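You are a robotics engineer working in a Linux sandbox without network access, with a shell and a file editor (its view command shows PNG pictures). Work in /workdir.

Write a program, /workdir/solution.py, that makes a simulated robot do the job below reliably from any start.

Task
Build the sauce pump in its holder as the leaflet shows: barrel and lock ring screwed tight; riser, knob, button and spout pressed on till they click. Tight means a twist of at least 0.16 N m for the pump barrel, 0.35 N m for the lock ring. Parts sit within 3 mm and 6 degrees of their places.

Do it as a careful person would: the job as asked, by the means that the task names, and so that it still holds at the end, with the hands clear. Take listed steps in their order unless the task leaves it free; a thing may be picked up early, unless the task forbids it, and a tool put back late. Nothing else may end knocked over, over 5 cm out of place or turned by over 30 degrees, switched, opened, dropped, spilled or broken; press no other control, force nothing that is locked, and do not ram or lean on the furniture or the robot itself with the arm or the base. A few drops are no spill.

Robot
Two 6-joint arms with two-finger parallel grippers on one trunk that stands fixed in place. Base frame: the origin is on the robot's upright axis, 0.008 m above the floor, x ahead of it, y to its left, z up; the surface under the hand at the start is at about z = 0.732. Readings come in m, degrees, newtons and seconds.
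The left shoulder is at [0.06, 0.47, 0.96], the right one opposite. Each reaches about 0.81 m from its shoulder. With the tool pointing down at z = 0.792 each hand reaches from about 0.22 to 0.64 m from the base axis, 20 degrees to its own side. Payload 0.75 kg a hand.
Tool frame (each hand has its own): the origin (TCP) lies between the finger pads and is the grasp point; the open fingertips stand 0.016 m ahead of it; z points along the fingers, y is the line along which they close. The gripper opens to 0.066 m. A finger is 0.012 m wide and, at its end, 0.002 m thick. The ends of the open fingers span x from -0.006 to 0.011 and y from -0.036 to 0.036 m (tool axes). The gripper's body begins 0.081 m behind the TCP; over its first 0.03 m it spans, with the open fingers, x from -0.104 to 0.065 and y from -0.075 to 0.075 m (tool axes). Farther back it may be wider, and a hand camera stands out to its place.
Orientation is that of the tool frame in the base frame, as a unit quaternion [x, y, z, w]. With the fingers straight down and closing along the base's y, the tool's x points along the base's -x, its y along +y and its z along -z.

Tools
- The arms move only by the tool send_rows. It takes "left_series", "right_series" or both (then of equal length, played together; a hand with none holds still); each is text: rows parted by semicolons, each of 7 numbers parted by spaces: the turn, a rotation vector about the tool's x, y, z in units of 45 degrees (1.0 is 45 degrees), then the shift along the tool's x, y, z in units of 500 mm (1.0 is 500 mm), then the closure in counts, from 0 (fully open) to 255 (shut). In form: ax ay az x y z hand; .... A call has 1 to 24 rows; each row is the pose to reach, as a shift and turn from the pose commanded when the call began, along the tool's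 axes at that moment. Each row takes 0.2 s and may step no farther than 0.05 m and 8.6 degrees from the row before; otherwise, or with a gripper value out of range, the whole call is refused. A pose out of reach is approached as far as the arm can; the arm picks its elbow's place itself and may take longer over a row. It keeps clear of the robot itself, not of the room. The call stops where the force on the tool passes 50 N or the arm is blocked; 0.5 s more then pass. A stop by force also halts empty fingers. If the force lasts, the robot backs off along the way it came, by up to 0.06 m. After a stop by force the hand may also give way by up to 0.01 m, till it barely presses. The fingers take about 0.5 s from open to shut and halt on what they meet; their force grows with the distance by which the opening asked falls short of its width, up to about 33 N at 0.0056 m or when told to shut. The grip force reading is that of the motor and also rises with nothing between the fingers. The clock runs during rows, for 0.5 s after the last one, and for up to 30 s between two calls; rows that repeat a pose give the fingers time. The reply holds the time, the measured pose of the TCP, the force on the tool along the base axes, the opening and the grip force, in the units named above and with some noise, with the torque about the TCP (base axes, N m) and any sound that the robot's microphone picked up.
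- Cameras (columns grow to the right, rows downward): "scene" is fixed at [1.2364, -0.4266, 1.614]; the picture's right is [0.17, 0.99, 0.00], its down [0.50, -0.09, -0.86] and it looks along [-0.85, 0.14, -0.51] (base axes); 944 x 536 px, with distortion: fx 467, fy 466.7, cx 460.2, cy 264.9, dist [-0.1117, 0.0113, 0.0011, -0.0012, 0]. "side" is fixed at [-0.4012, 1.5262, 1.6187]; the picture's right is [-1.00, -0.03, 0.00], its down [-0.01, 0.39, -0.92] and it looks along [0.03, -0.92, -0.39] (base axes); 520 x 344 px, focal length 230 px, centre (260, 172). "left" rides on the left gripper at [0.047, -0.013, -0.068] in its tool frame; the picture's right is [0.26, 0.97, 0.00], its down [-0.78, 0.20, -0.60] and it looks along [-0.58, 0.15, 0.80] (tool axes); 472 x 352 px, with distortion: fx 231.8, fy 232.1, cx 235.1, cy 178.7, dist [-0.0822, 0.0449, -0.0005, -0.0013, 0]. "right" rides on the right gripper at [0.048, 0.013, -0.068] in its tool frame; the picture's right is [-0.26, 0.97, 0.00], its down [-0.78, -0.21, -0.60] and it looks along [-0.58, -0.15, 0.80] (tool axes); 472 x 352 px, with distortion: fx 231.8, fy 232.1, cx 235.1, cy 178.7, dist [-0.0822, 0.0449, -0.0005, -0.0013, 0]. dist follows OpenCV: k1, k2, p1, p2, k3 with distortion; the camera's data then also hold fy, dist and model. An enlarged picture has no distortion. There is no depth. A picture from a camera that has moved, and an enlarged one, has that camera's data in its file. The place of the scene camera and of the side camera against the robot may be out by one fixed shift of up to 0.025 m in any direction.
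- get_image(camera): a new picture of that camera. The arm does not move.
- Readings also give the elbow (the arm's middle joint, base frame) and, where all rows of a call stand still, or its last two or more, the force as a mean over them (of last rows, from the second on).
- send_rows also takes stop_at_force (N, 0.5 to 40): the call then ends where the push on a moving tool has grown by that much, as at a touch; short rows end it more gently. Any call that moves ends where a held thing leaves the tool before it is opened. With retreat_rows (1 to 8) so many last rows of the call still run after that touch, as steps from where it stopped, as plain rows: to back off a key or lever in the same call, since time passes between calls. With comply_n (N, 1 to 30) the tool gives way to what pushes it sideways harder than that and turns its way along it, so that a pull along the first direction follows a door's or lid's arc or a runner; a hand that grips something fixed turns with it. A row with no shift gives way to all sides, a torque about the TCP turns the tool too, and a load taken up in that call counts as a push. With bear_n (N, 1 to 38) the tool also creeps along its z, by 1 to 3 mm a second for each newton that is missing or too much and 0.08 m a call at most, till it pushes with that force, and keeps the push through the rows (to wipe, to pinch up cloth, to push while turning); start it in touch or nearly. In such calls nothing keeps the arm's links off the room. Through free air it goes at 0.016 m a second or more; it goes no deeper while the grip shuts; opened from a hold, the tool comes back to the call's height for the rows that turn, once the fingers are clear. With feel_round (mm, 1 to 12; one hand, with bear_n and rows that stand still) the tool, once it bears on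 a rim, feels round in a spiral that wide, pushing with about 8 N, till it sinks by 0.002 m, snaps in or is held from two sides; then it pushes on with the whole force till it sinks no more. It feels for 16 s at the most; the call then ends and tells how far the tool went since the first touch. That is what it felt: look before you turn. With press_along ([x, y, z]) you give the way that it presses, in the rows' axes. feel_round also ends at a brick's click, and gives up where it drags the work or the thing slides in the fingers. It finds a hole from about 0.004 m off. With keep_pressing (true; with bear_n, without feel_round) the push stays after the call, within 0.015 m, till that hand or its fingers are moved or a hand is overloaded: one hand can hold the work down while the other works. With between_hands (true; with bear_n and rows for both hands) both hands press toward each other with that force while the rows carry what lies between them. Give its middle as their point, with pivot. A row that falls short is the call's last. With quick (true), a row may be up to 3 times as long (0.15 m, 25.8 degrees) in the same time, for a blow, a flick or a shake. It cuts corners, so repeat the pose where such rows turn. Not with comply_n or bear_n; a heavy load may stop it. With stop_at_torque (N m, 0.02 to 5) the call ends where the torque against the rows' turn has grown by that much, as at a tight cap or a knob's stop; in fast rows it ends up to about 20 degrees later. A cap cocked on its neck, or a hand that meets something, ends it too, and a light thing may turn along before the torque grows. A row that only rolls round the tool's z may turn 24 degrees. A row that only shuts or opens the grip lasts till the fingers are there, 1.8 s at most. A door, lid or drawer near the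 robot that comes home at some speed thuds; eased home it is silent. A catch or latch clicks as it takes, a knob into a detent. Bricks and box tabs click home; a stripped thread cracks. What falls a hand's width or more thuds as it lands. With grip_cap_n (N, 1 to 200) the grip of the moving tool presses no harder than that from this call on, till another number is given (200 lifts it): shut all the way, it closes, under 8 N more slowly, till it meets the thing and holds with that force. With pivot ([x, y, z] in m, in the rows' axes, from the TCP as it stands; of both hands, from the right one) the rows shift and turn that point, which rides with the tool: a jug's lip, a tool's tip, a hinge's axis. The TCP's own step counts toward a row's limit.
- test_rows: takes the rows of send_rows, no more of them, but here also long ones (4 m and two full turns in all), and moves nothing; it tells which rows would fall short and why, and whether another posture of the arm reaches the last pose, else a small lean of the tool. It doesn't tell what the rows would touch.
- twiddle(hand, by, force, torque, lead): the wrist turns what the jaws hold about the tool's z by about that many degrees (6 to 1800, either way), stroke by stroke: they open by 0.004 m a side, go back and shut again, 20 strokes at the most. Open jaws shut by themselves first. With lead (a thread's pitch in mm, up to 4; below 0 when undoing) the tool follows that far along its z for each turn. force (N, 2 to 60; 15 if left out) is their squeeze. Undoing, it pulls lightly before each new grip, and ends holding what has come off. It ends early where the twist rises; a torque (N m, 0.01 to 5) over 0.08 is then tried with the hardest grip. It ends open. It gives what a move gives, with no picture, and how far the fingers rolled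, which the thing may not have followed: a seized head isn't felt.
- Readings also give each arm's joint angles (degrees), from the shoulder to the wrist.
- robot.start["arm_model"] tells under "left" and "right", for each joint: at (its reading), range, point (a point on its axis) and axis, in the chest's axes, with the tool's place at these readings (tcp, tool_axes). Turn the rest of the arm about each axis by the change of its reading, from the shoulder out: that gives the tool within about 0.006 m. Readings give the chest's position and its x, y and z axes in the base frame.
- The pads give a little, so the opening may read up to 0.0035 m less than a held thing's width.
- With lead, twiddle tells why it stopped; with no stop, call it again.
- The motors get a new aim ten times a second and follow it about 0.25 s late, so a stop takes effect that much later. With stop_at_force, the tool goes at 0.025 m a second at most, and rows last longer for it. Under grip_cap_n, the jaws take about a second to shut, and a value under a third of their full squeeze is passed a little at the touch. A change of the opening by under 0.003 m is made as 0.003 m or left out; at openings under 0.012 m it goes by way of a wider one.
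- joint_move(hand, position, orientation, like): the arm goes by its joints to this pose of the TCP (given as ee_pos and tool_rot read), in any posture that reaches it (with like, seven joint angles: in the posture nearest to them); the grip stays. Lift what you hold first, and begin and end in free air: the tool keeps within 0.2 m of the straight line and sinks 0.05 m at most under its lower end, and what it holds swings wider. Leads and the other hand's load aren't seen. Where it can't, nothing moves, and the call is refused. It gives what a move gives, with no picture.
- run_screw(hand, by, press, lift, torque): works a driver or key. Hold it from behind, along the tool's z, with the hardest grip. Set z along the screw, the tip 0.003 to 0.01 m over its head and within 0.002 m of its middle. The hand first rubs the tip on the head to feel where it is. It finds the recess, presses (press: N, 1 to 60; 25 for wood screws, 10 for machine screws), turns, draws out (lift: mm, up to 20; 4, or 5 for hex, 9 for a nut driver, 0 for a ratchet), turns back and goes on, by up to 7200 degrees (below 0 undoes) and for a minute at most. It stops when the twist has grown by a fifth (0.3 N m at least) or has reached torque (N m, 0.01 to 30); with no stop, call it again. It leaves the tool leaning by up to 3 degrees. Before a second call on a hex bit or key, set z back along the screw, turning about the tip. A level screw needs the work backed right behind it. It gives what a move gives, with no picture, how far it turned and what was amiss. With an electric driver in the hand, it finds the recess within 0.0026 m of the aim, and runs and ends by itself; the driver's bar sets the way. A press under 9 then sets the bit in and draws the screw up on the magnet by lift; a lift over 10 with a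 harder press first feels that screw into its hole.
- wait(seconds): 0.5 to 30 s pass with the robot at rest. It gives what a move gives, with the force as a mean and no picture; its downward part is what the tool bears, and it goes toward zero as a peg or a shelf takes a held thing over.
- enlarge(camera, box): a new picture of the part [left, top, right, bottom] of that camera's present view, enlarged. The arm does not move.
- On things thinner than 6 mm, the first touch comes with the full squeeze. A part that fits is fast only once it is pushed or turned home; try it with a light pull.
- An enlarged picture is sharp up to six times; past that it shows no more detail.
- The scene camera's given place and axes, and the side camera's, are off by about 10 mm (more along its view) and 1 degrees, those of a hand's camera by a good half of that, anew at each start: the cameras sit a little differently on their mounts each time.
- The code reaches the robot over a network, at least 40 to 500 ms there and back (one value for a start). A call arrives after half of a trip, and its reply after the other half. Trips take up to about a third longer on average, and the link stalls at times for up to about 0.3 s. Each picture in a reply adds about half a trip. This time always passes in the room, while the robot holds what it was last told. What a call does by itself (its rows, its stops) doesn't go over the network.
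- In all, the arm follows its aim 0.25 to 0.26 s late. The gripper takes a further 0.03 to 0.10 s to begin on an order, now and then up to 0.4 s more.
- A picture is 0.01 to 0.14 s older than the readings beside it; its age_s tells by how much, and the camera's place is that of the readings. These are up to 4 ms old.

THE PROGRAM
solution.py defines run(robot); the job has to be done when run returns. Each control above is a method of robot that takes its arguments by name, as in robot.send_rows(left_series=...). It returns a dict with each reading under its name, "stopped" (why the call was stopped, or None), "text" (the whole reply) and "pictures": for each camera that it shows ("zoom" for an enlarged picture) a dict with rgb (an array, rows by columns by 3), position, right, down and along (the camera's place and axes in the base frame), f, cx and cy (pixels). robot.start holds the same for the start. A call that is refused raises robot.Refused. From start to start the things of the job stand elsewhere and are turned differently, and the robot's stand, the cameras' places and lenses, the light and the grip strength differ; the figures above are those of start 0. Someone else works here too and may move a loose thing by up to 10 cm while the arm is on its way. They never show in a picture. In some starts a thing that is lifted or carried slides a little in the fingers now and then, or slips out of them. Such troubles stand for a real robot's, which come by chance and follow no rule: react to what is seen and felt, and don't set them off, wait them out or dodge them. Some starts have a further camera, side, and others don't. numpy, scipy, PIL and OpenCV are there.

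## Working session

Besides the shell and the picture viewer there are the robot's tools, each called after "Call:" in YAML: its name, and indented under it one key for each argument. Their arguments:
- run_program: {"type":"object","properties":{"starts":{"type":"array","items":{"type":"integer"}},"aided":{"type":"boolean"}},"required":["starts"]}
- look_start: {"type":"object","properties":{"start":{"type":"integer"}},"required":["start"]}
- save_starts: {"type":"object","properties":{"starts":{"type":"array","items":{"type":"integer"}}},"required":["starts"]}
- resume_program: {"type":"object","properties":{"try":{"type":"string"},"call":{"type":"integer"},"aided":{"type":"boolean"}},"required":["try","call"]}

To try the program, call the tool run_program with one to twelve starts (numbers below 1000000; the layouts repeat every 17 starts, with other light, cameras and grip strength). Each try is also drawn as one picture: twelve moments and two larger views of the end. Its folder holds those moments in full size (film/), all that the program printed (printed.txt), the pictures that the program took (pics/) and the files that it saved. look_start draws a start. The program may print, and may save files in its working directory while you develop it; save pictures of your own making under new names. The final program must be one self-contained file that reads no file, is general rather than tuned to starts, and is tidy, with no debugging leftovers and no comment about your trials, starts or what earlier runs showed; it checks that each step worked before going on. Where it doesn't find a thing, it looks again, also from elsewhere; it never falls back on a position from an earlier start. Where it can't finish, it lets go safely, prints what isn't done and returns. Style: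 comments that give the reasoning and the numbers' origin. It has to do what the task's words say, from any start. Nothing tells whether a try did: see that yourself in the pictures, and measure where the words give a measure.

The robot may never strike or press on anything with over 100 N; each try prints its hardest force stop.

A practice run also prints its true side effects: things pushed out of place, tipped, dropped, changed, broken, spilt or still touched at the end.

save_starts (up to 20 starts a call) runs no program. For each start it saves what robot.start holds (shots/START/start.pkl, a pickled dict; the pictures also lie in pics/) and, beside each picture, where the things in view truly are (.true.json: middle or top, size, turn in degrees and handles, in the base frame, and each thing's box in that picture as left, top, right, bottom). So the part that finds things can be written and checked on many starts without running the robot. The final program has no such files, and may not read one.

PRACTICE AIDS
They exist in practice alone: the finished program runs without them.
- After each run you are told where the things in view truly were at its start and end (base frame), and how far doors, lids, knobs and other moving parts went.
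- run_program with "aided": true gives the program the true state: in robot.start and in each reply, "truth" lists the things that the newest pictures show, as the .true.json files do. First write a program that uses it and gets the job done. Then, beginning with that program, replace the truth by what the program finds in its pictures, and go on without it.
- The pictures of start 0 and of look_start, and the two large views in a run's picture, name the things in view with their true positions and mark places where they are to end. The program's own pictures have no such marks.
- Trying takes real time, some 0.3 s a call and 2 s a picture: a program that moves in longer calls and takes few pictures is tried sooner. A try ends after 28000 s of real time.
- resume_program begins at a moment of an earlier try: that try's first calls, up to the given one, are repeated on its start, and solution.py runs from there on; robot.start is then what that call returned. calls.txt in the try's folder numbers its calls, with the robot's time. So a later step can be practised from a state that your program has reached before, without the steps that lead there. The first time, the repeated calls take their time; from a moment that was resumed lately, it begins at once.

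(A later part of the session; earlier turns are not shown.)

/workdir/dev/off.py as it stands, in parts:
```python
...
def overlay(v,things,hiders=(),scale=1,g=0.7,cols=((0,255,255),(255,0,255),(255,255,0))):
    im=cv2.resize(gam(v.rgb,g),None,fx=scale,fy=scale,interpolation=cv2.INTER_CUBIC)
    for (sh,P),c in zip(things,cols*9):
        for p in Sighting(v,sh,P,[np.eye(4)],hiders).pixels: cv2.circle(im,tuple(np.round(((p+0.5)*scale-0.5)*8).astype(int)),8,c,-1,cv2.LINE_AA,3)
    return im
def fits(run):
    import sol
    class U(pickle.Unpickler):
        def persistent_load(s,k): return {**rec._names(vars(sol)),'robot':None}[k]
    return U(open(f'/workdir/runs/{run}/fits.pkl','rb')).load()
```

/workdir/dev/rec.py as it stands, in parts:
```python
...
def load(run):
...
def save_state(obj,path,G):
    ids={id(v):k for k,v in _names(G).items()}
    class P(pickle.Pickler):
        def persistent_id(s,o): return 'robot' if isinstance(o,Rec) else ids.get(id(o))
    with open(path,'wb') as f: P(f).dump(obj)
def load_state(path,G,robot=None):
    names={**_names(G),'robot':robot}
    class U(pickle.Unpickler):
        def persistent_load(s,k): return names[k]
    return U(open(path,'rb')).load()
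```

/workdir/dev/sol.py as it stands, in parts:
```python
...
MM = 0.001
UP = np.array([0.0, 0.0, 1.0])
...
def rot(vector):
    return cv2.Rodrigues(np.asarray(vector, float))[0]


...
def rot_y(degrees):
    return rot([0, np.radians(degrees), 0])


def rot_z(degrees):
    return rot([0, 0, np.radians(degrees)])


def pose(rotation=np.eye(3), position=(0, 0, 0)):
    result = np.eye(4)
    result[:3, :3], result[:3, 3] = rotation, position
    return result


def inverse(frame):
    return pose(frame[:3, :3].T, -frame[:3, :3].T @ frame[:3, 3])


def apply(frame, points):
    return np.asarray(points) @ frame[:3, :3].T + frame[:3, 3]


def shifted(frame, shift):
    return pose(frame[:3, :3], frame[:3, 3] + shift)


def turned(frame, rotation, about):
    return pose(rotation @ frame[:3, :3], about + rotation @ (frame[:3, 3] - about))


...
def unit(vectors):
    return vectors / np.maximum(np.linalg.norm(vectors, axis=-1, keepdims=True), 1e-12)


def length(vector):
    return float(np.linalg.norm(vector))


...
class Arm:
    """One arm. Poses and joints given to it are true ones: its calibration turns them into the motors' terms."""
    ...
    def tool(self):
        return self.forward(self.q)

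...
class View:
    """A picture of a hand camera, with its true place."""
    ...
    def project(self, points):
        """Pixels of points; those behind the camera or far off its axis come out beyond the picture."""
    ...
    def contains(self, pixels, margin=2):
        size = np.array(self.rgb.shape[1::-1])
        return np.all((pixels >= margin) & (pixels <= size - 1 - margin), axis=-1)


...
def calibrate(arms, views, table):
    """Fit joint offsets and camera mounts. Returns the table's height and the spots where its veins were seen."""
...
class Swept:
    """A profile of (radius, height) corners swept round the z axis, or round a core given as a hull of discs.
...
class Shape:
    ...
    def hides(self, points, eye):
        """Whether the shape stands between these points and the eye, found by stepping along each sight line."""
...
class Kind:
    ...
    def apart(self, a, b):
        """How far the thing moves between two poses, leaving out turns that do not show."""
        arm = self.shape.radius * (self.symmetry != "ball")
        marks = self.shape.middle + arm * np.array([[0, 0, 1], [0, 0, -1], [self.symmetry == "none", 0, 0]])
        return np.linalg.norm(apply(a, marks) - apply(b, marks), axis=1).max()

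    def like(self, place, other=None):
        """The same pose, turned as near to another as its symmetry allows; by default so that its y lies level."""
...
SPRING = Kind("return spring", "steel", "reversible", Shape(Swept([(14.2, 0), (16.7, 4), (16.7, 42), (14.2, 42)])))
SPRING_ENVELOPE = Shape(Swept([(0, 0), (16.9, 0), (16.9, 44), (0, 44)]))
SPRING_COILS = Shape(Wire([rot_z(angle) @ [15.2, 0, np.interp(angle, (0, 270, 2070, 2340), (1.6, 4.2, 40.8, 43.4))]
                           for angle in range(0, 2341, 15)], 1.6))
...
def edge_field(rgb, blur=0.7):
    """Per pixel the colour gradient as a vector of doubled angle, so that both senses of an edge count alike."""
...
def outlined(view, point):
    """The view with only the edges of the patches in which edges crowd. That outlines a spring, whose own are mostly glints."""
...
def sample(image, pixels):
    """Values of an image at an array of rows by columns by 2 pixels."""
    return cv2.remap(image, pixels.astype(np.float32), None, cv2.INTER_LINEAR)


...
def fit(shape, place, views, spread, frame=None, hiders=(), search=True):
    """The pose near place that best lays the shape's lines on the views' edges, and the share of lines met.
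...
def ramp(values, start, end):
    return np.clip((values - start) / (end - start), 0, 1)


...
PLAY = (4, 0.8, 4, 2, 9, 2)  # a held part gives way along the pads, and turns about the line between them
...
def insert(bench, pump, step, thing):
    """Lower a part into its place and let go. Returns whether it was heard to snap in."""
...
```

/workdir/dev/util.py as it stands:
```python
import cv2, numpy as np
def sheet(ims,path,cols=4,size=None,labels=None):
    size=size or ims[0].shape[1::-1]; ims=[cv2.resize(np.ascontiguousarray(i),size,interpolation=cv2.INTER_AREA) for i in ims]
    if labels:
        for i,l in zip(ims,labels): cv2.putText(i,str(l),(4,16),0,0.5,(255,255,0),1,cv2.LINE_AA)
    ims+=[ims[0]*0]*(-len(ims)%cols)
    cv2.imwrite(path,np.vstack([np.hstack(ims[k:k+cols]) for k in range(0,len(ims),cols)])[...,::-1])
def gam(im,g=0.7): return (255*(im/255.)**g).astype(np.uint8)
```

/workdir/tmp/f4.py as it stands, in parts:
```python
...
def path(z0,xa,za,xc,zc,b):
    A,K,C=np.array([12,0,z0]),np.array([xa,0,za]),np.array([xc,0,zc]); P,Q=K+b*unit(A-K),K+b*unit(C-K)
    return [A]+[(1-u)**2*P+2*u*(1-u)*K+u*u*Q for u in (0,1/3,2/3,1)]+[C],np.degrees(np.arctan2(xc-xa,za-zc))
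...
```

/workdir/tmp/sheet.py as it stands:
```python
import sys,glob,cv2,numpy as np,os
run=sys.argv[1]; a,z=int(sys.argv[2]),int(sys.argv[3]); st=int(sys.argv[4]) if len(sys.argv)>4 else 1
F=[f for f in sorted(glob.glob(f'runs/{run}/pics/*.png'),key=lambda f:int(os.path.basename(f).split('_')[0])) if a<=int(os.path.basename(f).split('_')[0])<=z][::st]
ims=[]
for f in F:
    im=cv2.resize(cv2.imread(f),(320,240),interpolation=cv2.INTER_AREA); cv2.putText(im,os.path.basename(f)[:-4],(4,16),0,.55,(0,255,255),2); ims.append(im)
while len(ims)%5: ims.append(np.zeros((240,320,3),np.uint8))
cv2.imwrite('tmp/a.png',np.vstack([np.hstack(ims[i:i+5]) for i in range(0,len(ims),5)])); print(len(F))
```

```bash
cd /workdir && export OMP_NUM_THREADS=1 && cat > tmp/sd.py <<'E'
# dataset of spring in-hand views
import sys; sys.path.insert(0,'dev')
from off import *
import sol,copy as cp
out=[]
for f in sorted(glob.glob('runs/*/fits.pkl')):
    run=f.split('/')[1]
    try: F=fits(run)
    except Exception as e: print(run,e); continue
    n=0
    for k,x in enumerate(F):
        if x['where']=='grip' and x['kind'] is SPRING:
            x['run']=run; x['first']=F[k-1]['where']=='take'; x['hiders']=[h for h in x['hiders'] if length(h[1][:3,3]-x['views'][0].eye)<.15]; out.append(x); n+=1
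    print(run,n,end='; ',flush=True)
def pic(run,f):
    d=json.load(open(f[:-4]+'.json')); d['rgb']=cv2.imread(f)[...,::-1].copy(); return d
class R: start=pickle.load(open('shots/104/start.pkl','rb'))
arms={n:Arm(R,n) for n in('left','right')}
P=sorted(glob.glob('runs/052_start104/pics/*.png'))
V=[View(pic(0,f),arms[f.split('_')[-1][:-4]]) for f in P if f.endswith(('left.png','right.png')) and '/000_' not in f][:32]
t,_=calibrate(list(arms.values()),V,.738); print(t)
a=arms['left']; a.gap=.032
W=[]
for f in P:
    n=int(os.path.basename(f).split('_')[0])
    if 330<=n<=430 or n in(585,586,604,613):
        v=View(pic(0,f),a); v.arm=None; v.n=n; W.append(v)
rec.save_state(dict(D=out,W=W,t=t),'tmp/spring.pkl',vars(sol)); print([v.n for v in W])
E
time python3 tmp/sd.py; python3 tmp/sheet.py 052_start104 325 398
```

```text
045_start49 2; 045_start50 2; 045_start51 1; 045_start52 2; 045_start54 2; 045_start57 2; 045_start58 2; 045_start59 2; 045_start60 2; 045_start73 2; 050_start66 2; 050_start67 2; 050_start71 0; 050_start74 2; 050_start75 2; 050_start76 0; 050_start78 0; 050_start79 4; 050_start90 0; 050_start94 2; 0.7426178814573475
[330, 334, 336, 360, 364, 368, 371, 373, 375, 376, 377, 379, 381, 393, 399, 405, 414, 416, 426, 585, 586, 604, 613]
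15
real	0m10.348s
user	0m7.760s
sys	0m0.948s
```

View /workdir/tmp/a.png

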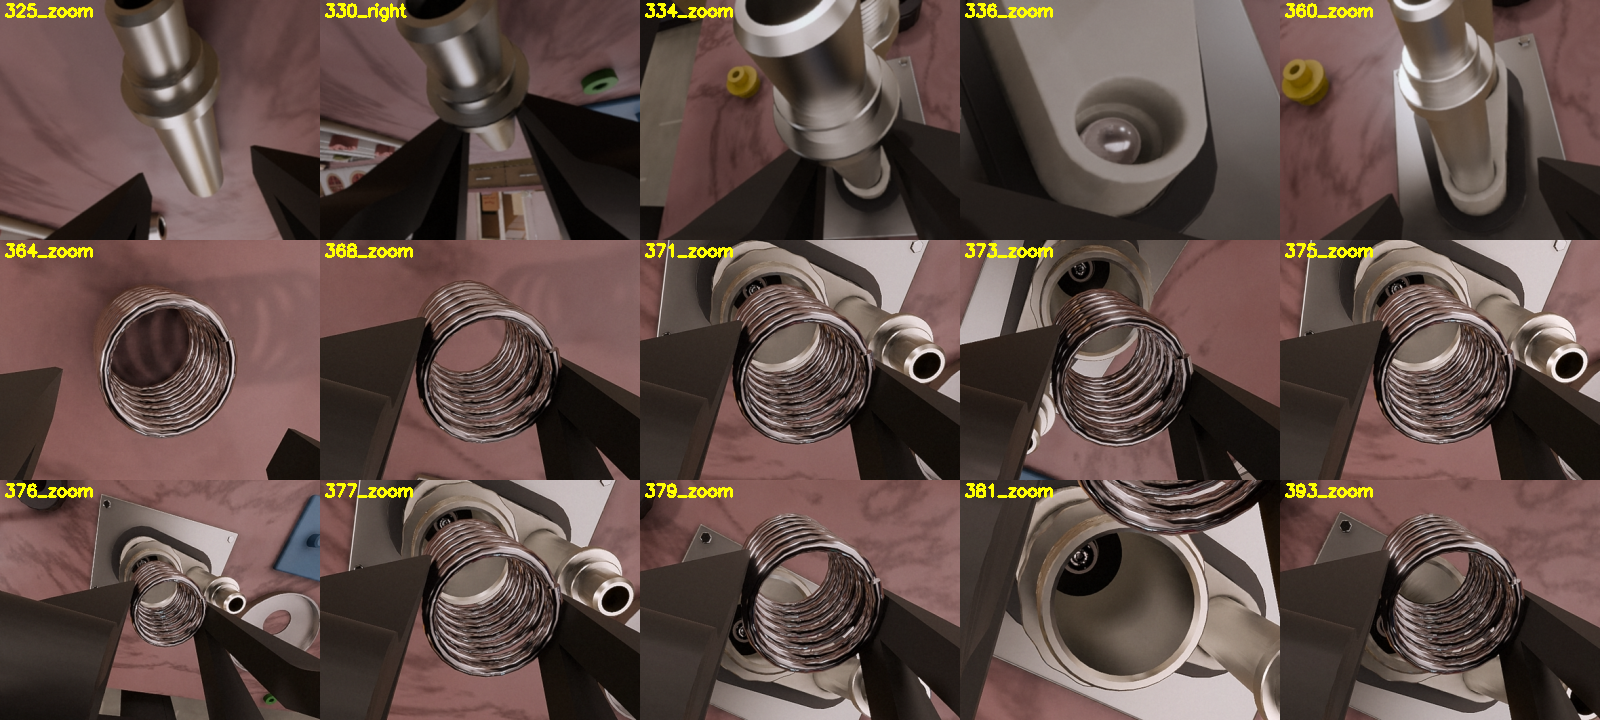

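```bash
cd /workdir && export OMP_NUM_THREADS=1 && cat > tmp/se.py <<'E'
import sys; sys.path.insert(0,'dev')
from off import *
import sol
S=rec.load_state('tmp/spring.pkl',vars(sol)); D,W=S['D'],{v.n:v for v in S['W']}
def busy(view,point):
    def disc(width): return cv2.getStructuringElement(cv2.MORPH_ELLIPSE, (int(width * view.focal[0] / length(view.eye - point)) | 1,) * 2)
    strength = np.linalg.norm(view.edges, axis=-1)
    b = cv2.morphologyEx(cv2.GaussianBlur(strength / (strength + 0.5), (0, 0), 1), cv2.MORPH_CLOSE, disc(1.2 * MM))
    return np.dstack([np.clip(400 * cv2.morphologyEx(b, cv2.MORPH_OPEN, disc(4 * MM)) ** 2,0,255).astype(np.uint8)] * 3)
def sheet(ims,n=6,size=(300,224)):
    ims=[cv2.resize(i,size,interpolation=cv2.INTER_AREA) for i in ims]
    while len(ims)%n: ims.append(0*ims[0])
    cv2.imwrite('tmp/a.png',np.vstack([np.hstack(ims[i:i+n]) for i in range(0,len(ims),n)])[...,::-1])
if __name__=='__main__':
    V=[W[368],W[371],W[379]]+[x['views'][0] for x in D if not x['first']][:15]
    sheet([im for v in V for im in(v.rgb,busy(v,v.tool[:3,3]))])
E
python3 tmp/se.py
```

```text
(no output)
```

View /workdir/tmp/a.png

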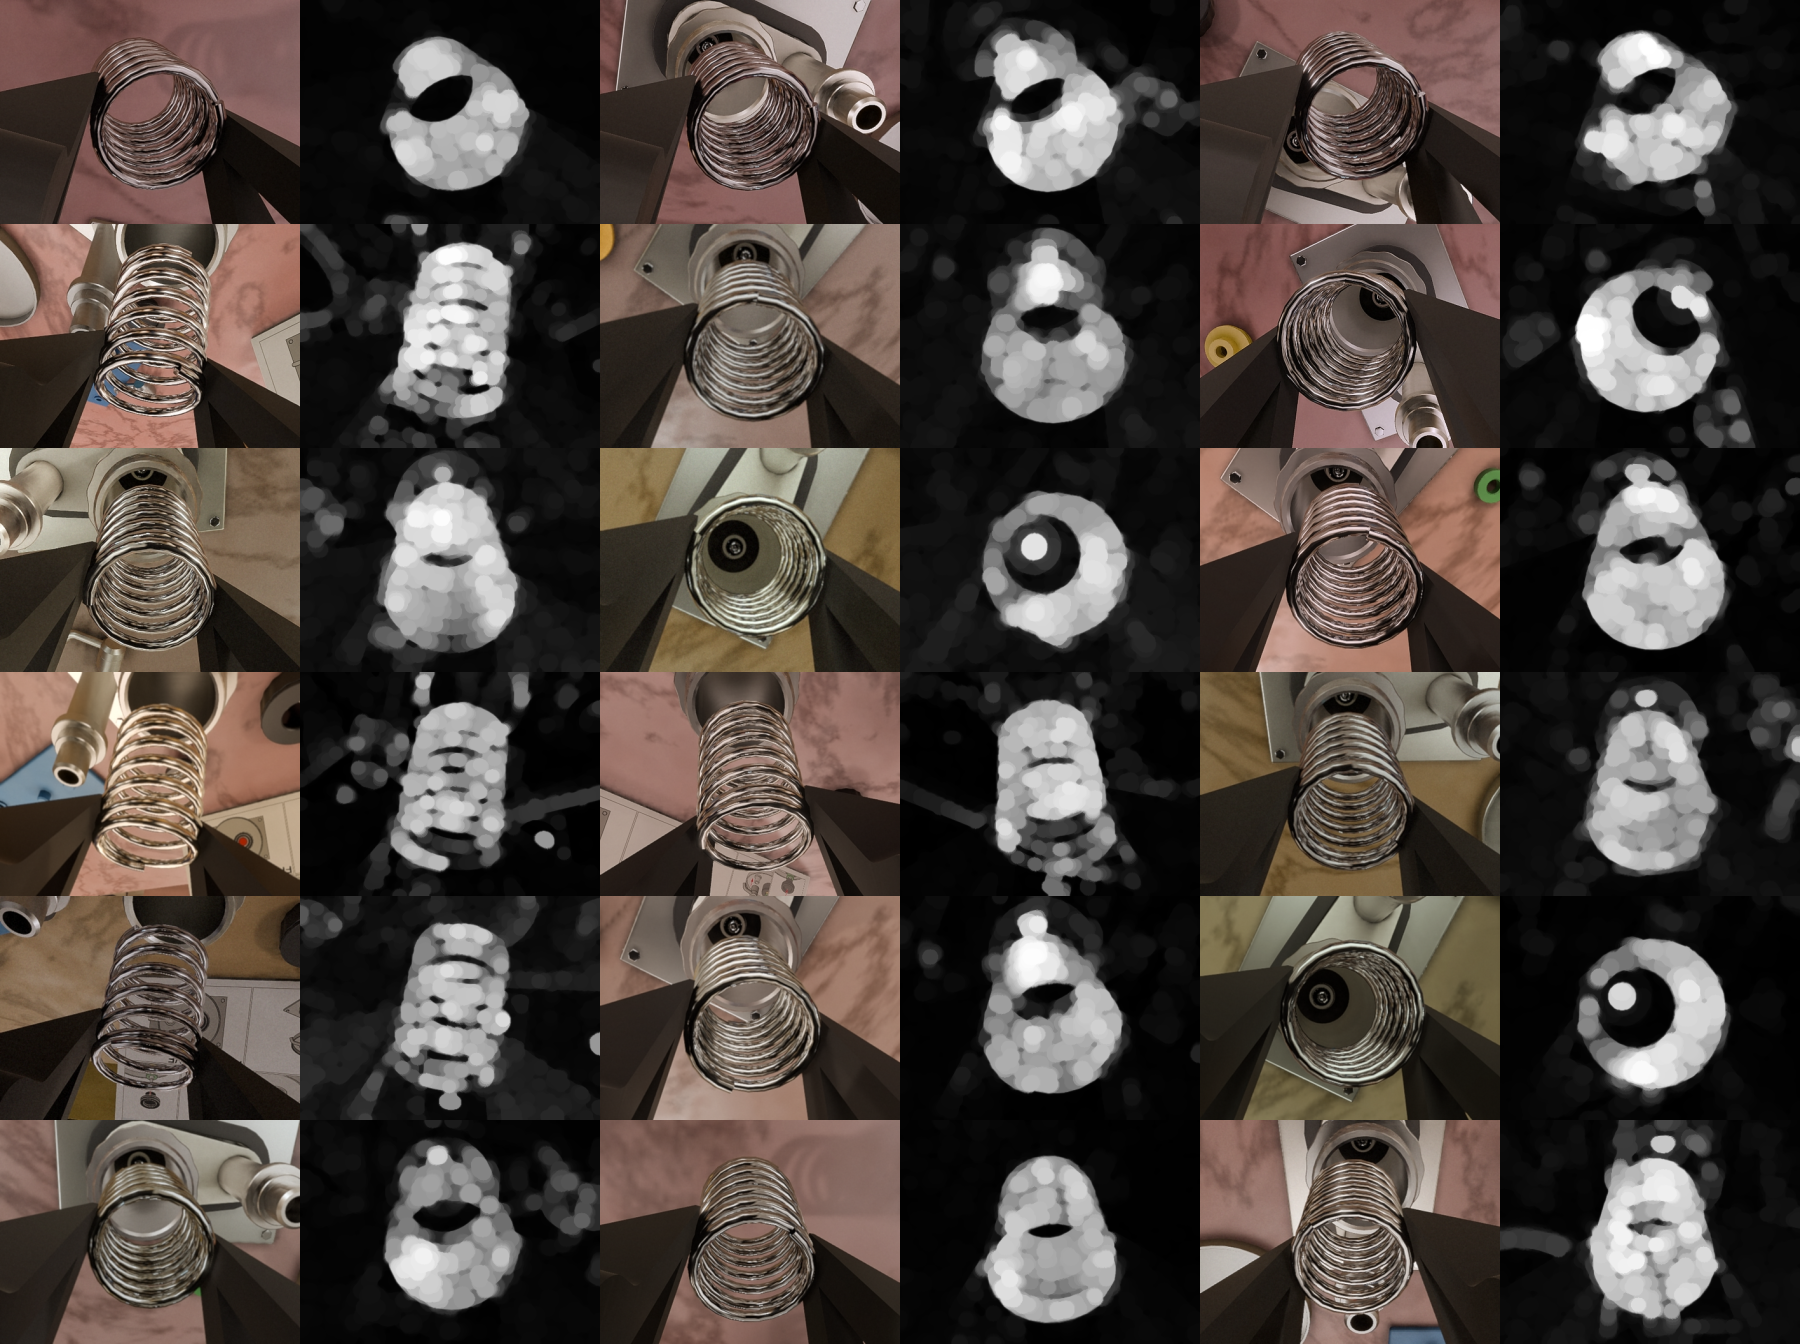

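```bash
cd /workdir && export OMP_NUM_THREADS=1 && cat > tmp/sf.py <<'E'
import sys; sys.path.insert(0,'tmp')
from se import *
class Silhouette(Shape):
    def lines(self, eye, step):
        points, tangents = super().lines(eye, step)
        aside = 0.5 * MM * unit(np.cross(points - eye, tangents))
        behind = [self.hides(eye + 3 * (points + side * aside - eye), eye) for side in (-1, 1)]
        keep = ~np.all(behind, axis=0)
        return points[keep], tangents[keep]
HOL=Silhouette(Swept([(13.3,1),(15.2,-.2),(17.0,1),(17.0,44),(15.2,45.2),(13.3,44)]))
NEAR=(1.2,.8,1.2,1.5,2.5,1.5)
def two(shape,v,g,H):
    a,b=(fit(shape,v.tool@g,[v],sp,v.tool,H) for sp in (NEAR,PLAY))
    P,s=b if b[1]>a[1]+.03 else a
    return inverse(v.tool)@SPRING.like(P,v.tool@g),s
def out(v):
    if not hasattr(v,'o'): v.o=outlined(v,v.tool[:3,3])
    return v.o
def m0(v,g,H): return two(SPRING_ENVELOPE,out(v),g,H)
def m1(v,g,H): return two(HOL,out(v),g,H)
def m2(v,g,H):
    g1,s=m1(v,g,H)
    P,s=max((fit(SPRING_COILS,v.tool@g1@pose(rot_z(r)),[v],(1,1,1,1.5,1.5,15),v.tool@g1@pose(position=[0,0,.022]),H) for r in range(0,360,45)),key=lambda e:e[1])
    return inverse(v.tool)@P,s
groups=[]
for x in D:
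    if x['first']: groups.append(dict(name=x['run'],g=x['before'],V=[]))
    groups[-1]['V'].append((x['views'][0],x['hiders']))
v=W[364]; P=pose(position=[.595,.205,S['t']]); P,s=fit(SPRING.shape,P,[v],(6,6,1,1,1,1))
g=inverse(shifted(W[368].tool,-.03*UP))@P; g=m1(W[368],g,[])[0]
groups=[dict(name='104',g=g,V=[(W[n],[]) for n in(368,371,373,375,379,393,414,585)])]+[G for G in groups if len(G['V'])>1]
def priors(g): return [g,turned(shifted(g,[.003,0,0]),rot_y(7),[0,0,0]),turned(shifted(g,[-.001,0,.004]),rot_y(-7),[0,0,0])]
def evaluate(m,np_=3,draw=None):
    ims=[]; t=time.time(); E=[]
    for G in groups:
        R=[(m(v,g,H),v,H) for v,H in G['V'] for g in priors(G['g'])[:np_]]
        d=np.array([[SPRING.apart(a[0][0],b[0][0]) for a in R] for b in R])/MM; k=d.sum(1).argmin(); E+=list(d[k])
        print(G['name'],d[k].round(1),np.round([r[0][1] for r in R[::np_]],2),'prior',round(SPRING.apart(G['g'],R[k][0][0])/MM,1))
        if draw: ims+=[overlay(v,[(draw,v.tool@r[0])],H) for r,v,H in R[::np_][:4]]
    print(m.__name__,'pcts',np.percentile(E,[50,75,90,97,100]).round(1),round((time.time()-t)/len(E),2),'s')
    if draw: sheet(ims[:30],5,(380,284))
np.set_printoptions(linewidth=250)
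if __name__=='__main__':
    evaluate(m0); evaluate(m1,draw=HOL)
E
time python3 tmp/sf.py
```

```text
104 [0.5 0.5 0.5 6.7 2.7 5.9 0.5 0.5 0.3 2.5 3.4 2.5 0.6 0.6 1.  0.2 0.4 1.1 0.  0.2 1.5 0.4 0.4 0.6] [0.58 0.31 0.48 0.36 0.44 0.43 0.38 0.47] prior 0.3
045_start49 [1.2 0.9 4.2 0.  0.1 0.2] [0.31 0.37] prior 2.1
045_start50 [0.  0.2 0.1 2.6 0.7 3.1] [0.53 0.35] prior 2.9
045_start52 [0.  2.3 5.4 2.  3.  4.1] [0.59 0.42] prior 1.4
045_start54 [0.3 0.  0.2 1.3 1.4 7.9] [0.39 0.35] prior 2.1
045_start57 [3.4 1.8 7.1 0.  2.4 1.6] [0.53 0.54] prior 2.5
045_start58 [0.  0.1 0.1 0.6 0.5 0.5] [0.59 0.49] prior 2.2
045_start59 [1.2 0.8 1.1 0.2 0.  0.3] [0.4  0.42] prior 1.8
045_start60 [0.9 1.2 1.2 0.1 0.  0.2] [0.42 0.41] prior 2.0
045_start73 [0.1 0.  0.1 0.3 0.4 0.3] [0.53 0.44] prior 1.8
050_start66 [0.3 0.3 0.  1.7 0.8 1.6] [0.33 0.34] prior 3.3
050_start67 [0.3 0.3 0.  1.  1.  1.1] [0.52 0.35] prior 0.8
050_start74 [1.3 6.7 0.9 0.  2.5 2.9] [0.66 0.55] prior 1.4
050_start75 [0.2 0.  0.2 9.3 8.8 6.1] [0.54 0.32] prior 1.2
050_start79 [0.1 0.  0.  0.5 0.6 0.5] [0.56 0.49] prior 2.1
050_start79 [0.6 0.6 0.8 0.  0.3 0.3] [0.48 0.4 ] prior 2.7
050_start94 [1.6 1.6 4.5 0.  0.4 1.8] [0.37 0.29] prior 1.3
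m0 pcts [0.5 1.6 3.5 6.9 9.3] 0.1 s
104 [0.3 0.3 0.4 1.  2.4 1.2 0.3 0.3 0.2 0.3 2.6 0.9 0.  0.1 0.1 0.1 0.1 0.5 0.8 0.7 0.4 0.5 0.5 0.6] [0.6  0.31 0.48 0.3  0.44 0.51 0.46 0.5 ] prior 0.2
045_start49 [0.1 0.  1.6 1.1 1.2 1.2] [0.37 0.43] prior 1.6
045_start50 [0.  0.1 0.  0.9 0.7 0.9] [0.56 0.33] prior 2.7
045_start52 [0.3 0.2 0.  0.5 2.3 0.7] [0.55 0.46] prior 2.2
045_start54 [1.1 0.7 0.8 0.  0.3 0.3] [0.39 0.39] prior 2.6
045_start57 [0.2 3.6 1.  0.  3.9 0.4] [0.53 0.53] prior 1.1
045_start58 [0.  0.1 0.  0.4 0.3 0.4] [0.61 0.47] prior 2.3
045_start59 [2.  0.9 0.8 0.1 0.  0.4] [0.45 0.48] prior 2.4
045_start60 [0.8 0.8 1.1 0.1 0.  0.1] [0.49 0.46] prior 2.2
045_start73 [0.  0.1 0.1 0.4 0.5 2. ] [0.55 0.38] prior 1.6
050_start66 [0.4 0.3 1.5 0.  0.2 0.2] [0.42 0.42] prior 3.2
050_start67 [0.  0.1 0.5 1.1 0.9 2.1] [0.58 0.4 ] prior 0.5
050_start74 [0.3 0.3 0.2 0.  0.  0. ] [0.68 0.59] prior 0.9
050_start75 [0.  0.1 0.2 0.3 8.3 5.8] [0.62 0.31] prior 1.5
050_start79 [0.1 0.  0.  0.5 0.2 0.1] [0.58 0.5 ] prior 2.1
050_start79 [0.  0.1 0.3 0.2 0.8 0.6] [0.54 0.41] prior 1.2
050_start94 [0.6 0.4 0.  0.7 0.4 1.2] [0.44 0.34] prior 1.1
m1 pcts [0.3 0.8 1.3 3.  8.3] 0.13 s
real	0m28.042s
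user	0m27.837s
sys	0m0.899s
```

View /workdir/tmp/a.png

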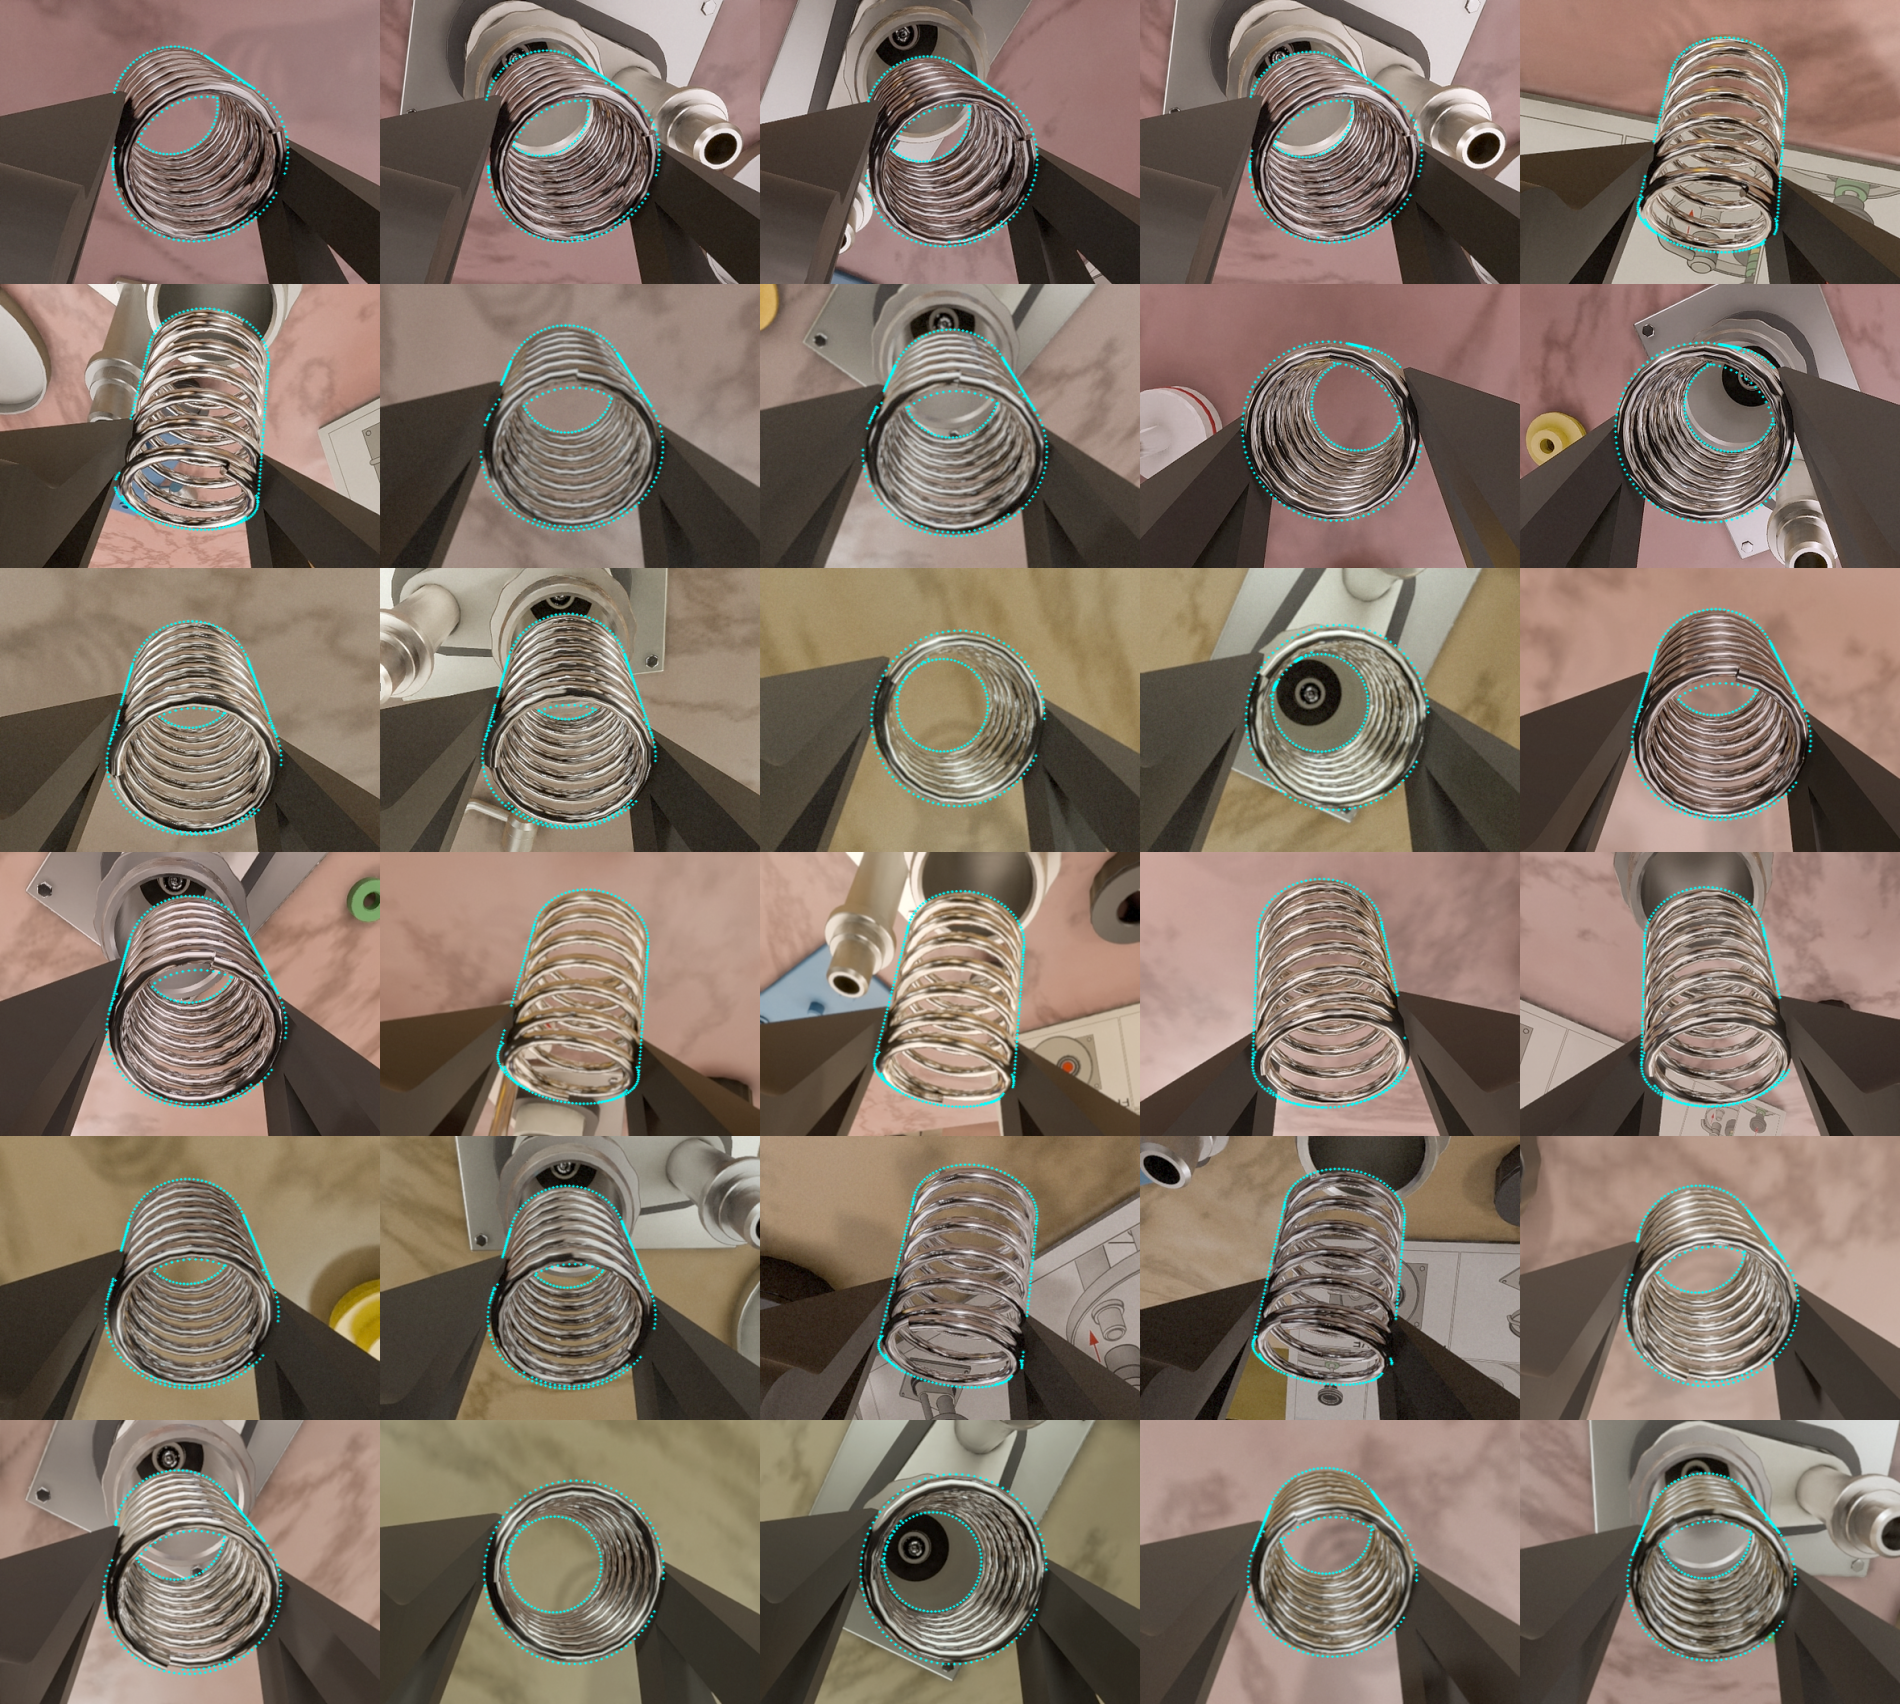

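```bash
cd /workdir && export OMP_NUM_THREADS=1 && cat > tmp/sg.py <<'E'
import sys; sys.path.insert(0,'tmp')
import sf; from sf import *
import io,contextlib
def mk(lo,hi,close=1.2,opn=4,blur=1.5,amp=200):
    def o(view):
        point=view.tool[:3,3]
        def disc(width): return cv2.getStructuringElement(cv2.MORPH_ELLIPSE, (int(width * view.focal[0] / length(view.eye - point)) | 1,) * 2)
        strength, result = np.linalg.norm(view.edges, axis=-1), copy(view)
        b = cv2.morphologyEx(cv2.GaussianBlur(strength / (strength + 0.5), (0, 0), 1), cv2.MORPH_CLOSE, disc(close * MM))
        b = cv2.morphologyEx(b, cv2.MORPH_OPEN, disc(opn * MM))
        level=cv2.GaussianBlur(b,(0,0),len(disc(4*MM))).max()
        result.edges = edge_field(np.dstack([amp * ramp(b/level,lo,hi) ** 2] * 3), blur)
        return result
    return o
sf.priors=lambda g:[g,turned(shifted(g,[.003,0,0]),rot_y(7),[0,0,0]),turned(shifted(g,[-.001,0,.004]),rot_y(-7),[0,0,0]),g@pose(position=[0,0,.006]),turned(g,rot_y(12),[0,0,0]),shifted(g,[-.003,.001,-.003])]
for args in eval(sys.argv[1]):
    for G in groups:
        for v,H in G['V']: v.o=mk(*args)(v) if args else outlined(v,v.tool[:3,3])
    f=io.StringIO()
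    with contextlib.redirect_stdout(f): evaluate(m1,6)
    print(args,f.getvalue() if len(sys.argv)>2 else f.getvalue().splitlines()[-1],flush=True)
E
(python3 tmp/sg.py "[None,(.45,.85),(.55,.9),(.35,.8)]" & python3 tmp/sg.py "[(.5,.9,1.2,4,2.5),(.5,.9,.8,4),(.5,.9,1.2,2.5),(.5,.9,1.2,4,1.5,60)]"; wait)
```

```text
None m1 pcts [0.4 1.  2.1 6.  9.1] 0.12 s
(0.5, 0.9, 1.2, 4, 2.5) m1 pcts [ 0.5  1.1  2.2  5.  11.4] 0.12 s
(0.45, 0.85) m1 pcts [0.5 1.  2.  5.1 8.5] 0.12 s
(0.5, 0.9, 0.8, 4) m1 pcts [0.4 1.1 2.3 5.2 8.4] 0.12 s
(0.55, 0.9) m1 pcts [ 0.5  1.1  2.1  4.5 11.5] 0.11 s
(0.5, 0.9, 1.2, 2.5) m1 pcts [ 0.5  1.   1.6  4.7 11.5] 0.11 s
(0.35, 0.8) m1 pcts [ 0.4  1.   2.3  7.  11.9] 0.11 s
(0.5, 0.9, 1.2, 4, 1.5, 60) m1 pcts [ 0.4  1.1  2.3  4.9 11.5] 0.11 s
```

```bash
cd /workdir && export OMP_NUM_THREADS=1 && cat > tmp/sh.py <<'E'
import sys; sys.path.insert(0,'tmp')
import sf; from sf import *
sf.priors=lambda g:[g,turned(shifted(g,[.003,0,0]),rot_y(7),[0,0,0]),turned(shifted(g,[-.001,0,.004]),rot_y(-7),[0,0,0]),g@pose(position=[0,0,.008]),turned(g,rot_y(15),[0,0,0]),shifted(g,[-.004,.001,-.004])]
def patch(view,point,place,hiders,tau=.62,wd=.15):
    def disc(width): return cv2.getStructuringElement(cv2.MORPH_ELLIPSE, (int(width * view.focal[0] / length(view.eye - point)) | 1,) * 2)
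    strength = np.linalg.norm(view.edges, axis=-1)
    b = cv2.morphologyEx(cv2.GaussianBlur(strength / (strength + 0.5), (0, 0), 1), cv2.MORPH_CLOSE, disc(1.2 * MM))
    b = cv2.morphologyEx(b, cv2.MORPH_OPEN, disc(OPN * MM))
    grid=np.stack(np.meshgrid(*[np.linspace(-45,45,61)*MM]*2),-1).reshape(-1,2)
    points=point+grid@view.place[:3,:2].T
    points=points[view.contains(view.project(points))]
    for shape,its in [*view.hiders]:
        points=points[~shape.hides(apply(inverse(its),points),apply(inverse(its),view.eye))]
    val=sample(b,view.project(points)[None])[0]
    return points,np.clip((val/np.percentile(val,90)-tau)/wd,-1,1)
OPN=3
def cover(eye,points):
    # eye: c x 3, points: c x p x 3
    ways=points-eye[:,None]; slope=ways[...,:2]/ways[...,2:]
    a=eye[:,None,:2]-eye[:,None,2:]*slope; d=L*slope
    near=np.linalg.norm(a+np.clip(-(a*d).sum(-1)/(d*d).sum(-1),0,1)[...,None]*d,axis=-1)
    far=np.maximum(np.linalg.norm(a,axis=-1),np.linalg.norm(a+d,axis=-1))
    return ramp(np.minimum(RO-near,far-RI),-.6*MM,.6*MM)
L,RO,RI=44*MM,16.9*MM,13.3*MM
from scipy.optimize import minimize
def m3(v,g,H):
    place=v.tool@g
    points,w=patch(v,apply(place,SPRING.shape.middle),place,H,*ARG)
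    frame=v.tool; spread=np.r_[np.array(PLAY[:3])*MM,np.radians(PLAY[3:])]
    def moved(c): return frame @ pose(rot(c[3:] * spread[3:]), c[:3] * spread[:3]) @ inverse(frame) @ place
    def cost(c):
        back=inverse(moved(c)); return 4*c@c-cover(apply(back,v.eye)[None],apply(back,points)[None])[0]@w
    r=minimize(cost,np.zeros(6),method='Powell',options=dict(xtol=.03,ftol=1e-3)) if METH=='P' else minimize(cost,np.zeros(6),method='Nelder-Mead',options=dict(initial_simplex=np.vstack([np.zeros(6),1.5*np.eye(6)]),xatol=.03,fatol=.1))
    back=inverse(moved(r.x)); c=cover(apply(back,v.eye)[None],apply(back,points)[None])[0]
    return inverse(v.tool)@moved(r.x),c@w/c.sum()
if __name__=='__main__':
    METH=sys.argv[1]; ARG=eval(sys.argv[2]); evaluate(m3,6,draw=HOL)
E
(python3 tmp/sh.py N "(.62,.15)" > tmp/o1 & python3 tmp/sh.py P "(.7,.15)" >tmp/o2; wait); cat tmp/o1 tmp/o2
```

```text
104 [0.8 0.4 1.  0.4 0.4 1.  1.3 2.8 1.1 4.5 4.  1.2 0.6 0.5 0.5 0.8 0.5 1.  1.5 5.9 1.4 5.4 6.  1.5 0.6 0.3 0.6 1.6 0.2 0.8 0.5 0.1 0.5 1.3 0.  0.7 0.8 0.1 0.6 0.9 0.3 0.7 0.7 0.6 0.7 1.  0.7 0.8] [0.91 0.9  0.94 0.89 0.84 0.85 0.86 0.93] prior 0.6
045_start49 [2.3 1.8 1.9 3.7 1.7 1.4 0.  0.9 0.9 0.7 2.2 1.6] [0.74 0.83] prior 2.6
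045_start50 [1.8 1.4 1.6 1.4 1.7 1.6 1.1 3.8 0.  7.4 6.6 1. ] [0.94 0.87] prior 3.7
045_start52 [3.1 2.8 3.4 2.8 3.  3.1 0.  1.1 0.3 1.  1.2 0.8] [0.9  0.93] prior 2.5
045_start54 [0.5 0.2 1.1 0.4 0.  0.5 1.  2.3 1.1 3.4 1.4 1.3] [0.87 0.91] prior 1.9
045_start57 [1.  1.  1.1 0.6 0.7 0.6 0.4 0.1 0.7 1.5 0.  0.5] [0.79 0.91] prior 1.0
045_start58 [0.4 0.6 0.8 0.7 0.5 0.5 0.2 0.  0.2 1.4 0.4 0.5] [0.95 0.95] prior 2.7
045_start59 [0.2 0.9 0.  2.5 2.4 1.8 0.8 1.3 1.8 1.7 1.1 1.2] [0.75 0.75] prior 1.5
045_start60 [0.6 1.  0.9 1.3 2.3 0.5 0.9 0.  0.8 1.7 2.1 0.7] [0.75 0.78] prior 2.3
045_start73 [ 1.   1.2  1.7  1.4  1.1  1.1  0.   1.1  0.9  2.  11.4  0.8] [0.94 0.92] prior 2.2
050_start66 [1.4 1.3 1.6 1.1 1.2 1.8 0.  0.5 1.  1.2 0.5 0.6] [0.71 0.79] prior 3.0
050_start67 [1.6 1.4 1.7 1.2 1.5 1.4 0.5 1.1 0.  1.5 1.1 0.7] [0.94 0.92] prior 0.9
050_start74 [0.9 0.2 0.7 0.7 0.8 0.5 0.  0.3 0.4 1.5 0.1 0.6] [0.79 0.85] prior 0.9
050_start75 [6.9 6.5 6.9 5.7 6.3 6.3 0.5 1.7 0.  2.4 2.  1. ] [0.92 0.83] prior 6.1
050_start79 [0.6 0.3 1.2 0.7 0.3 0.2 0.4 0.5 1.  1.1 0.  0.2] [0.95 0.92] prior 2.2
050_start79 [0.7 0.5 0.9 0.9 0.4 0.  1.3 1.3 1.8 3.5 2.2 2.2] [0.95 0.93] prior 1.2
050_start94 [0.9 1.3 1.2 1.8 1.1 1.4 0.2 0.8 0.  2.2 3.2 1.9] [0.75 0.8 ] prior 1.1
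m3 pcts [ 1.   1.6  2.8  6.2 11.4] 0.06 s
104 [0.5 0.6 1.2 0.3 0.4 0.9 0.9 1.8 1.  2.  0.8 0.8 0.3 0.  0.5 0.4 0.4 0.9 0.7 2.2 0.6 4.5 2.1 1.  0.8 0.7 0.8 1.2 0.4 1.1 0.4 0.3 0.8 1.5 0.3 0.9 0.6 0.3 1.  0.8 0.4 1.1 0.6 0.6 0.8 0.9 0.6 0.5] [0.89 0.85 0.9  0.86 0.8  0.81 0.82 0.91] prior 0.3
045_start49 [1.  3.  2.7 1.5 1.5 1.4 0.6 3.8 2.9 0.9 1.8 0. ] [0.67 0.76] prior 1.8
045_start50 [0.8 0.8 0.6 1.5 0.7 0.6 0.4 0.9 0.  1.5 0.5 0.9] [0.88 0.87] prior 2.4
045_start52 [1.7 1.4 2.  1.4 1.5 1.6 1.5 2.2 0.  1.4 1.9 1.7] [0.86 0.9 ] prior 2.3
045_start54 [0.7 0.8 1.6 0.8 5.2 1.2 0.  0.7 0.7 2.1 0.5 0.9] [0.81 0.89] prior 1.8
045_start57 [0.9 1.1 1.1 0.7 0.9 0.5 0.4 0.4 0.7 1.6 0.5 0. ] [0.7  0.87] prior 0.8
045_start58 [0.6 0.6 0.9 0.8 0.8 0.7 0.3 0.  0.4 1.4 0.3 1.3] [0.94 0.92] prior 2.5
045_start59 [2.1 0.9 0.8 0.  1.8 1.2 1.6 1.1 2.7 0.5 1.2 1. ] [0.67 0.69] prior 1.8
045_start60 [0.  0.6 1.4 1.6 4.4 0.6 0.4 3.2 2.6 2.3 2.9 0.9] [0.69 0.75] prior 1.7
045_start73 [1.1 1.  1.4 1.3 1.  1.1 0.  0.2 1.6 0.6 0.5 0.8] [0.9  0.88] prior 1.9
050_start66 [1.7 3.  3.  1.  4.2 0.8 0.9 3.  2.8 1.2 3.6 0. ] [0.62 0.72] prior 2.6
050_start67 [1.2 1.5 1.9 1.  1.9 1.5 0.8 0.5 0.4 1.4 0.7 0. ] [0.91 0.88] prior 0.7
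050_start74 [0.6 0.7 0.7 0.9 1.  0.7 0.  0.7 0.5 1.7 0.1 0.7] [0.69 0.8 ] prior 0.7
050_start75 [1.9 1.6 3.2 1.9 1.4 1.3 2.9 4.4 0.  6.2 5.1 5.4] [0.87 0.79] prior 2.0
050_start79 [0.9 0.8 0.8 1.3 1.4 0.9 0.6 0.8 1.1 1.6 2.3 0. ] [0.9  0.88] prior 1.6
050_start79 [0.5 0.8 2.3 0.  1.  0.9 0.6 0.6 0.9 2.1 0.7 0.7] [0.91 0.93] prior 1.7
050_start94 [1.2 2.1 1.8 2.1 1.  1.7 1.6 1.8 0.  3.3 3.3 2.3] [0.68 0.73] prior 1.5
m3 pcts [0.9 1.6 2.6 4.1 6.2] 0.06 s
```

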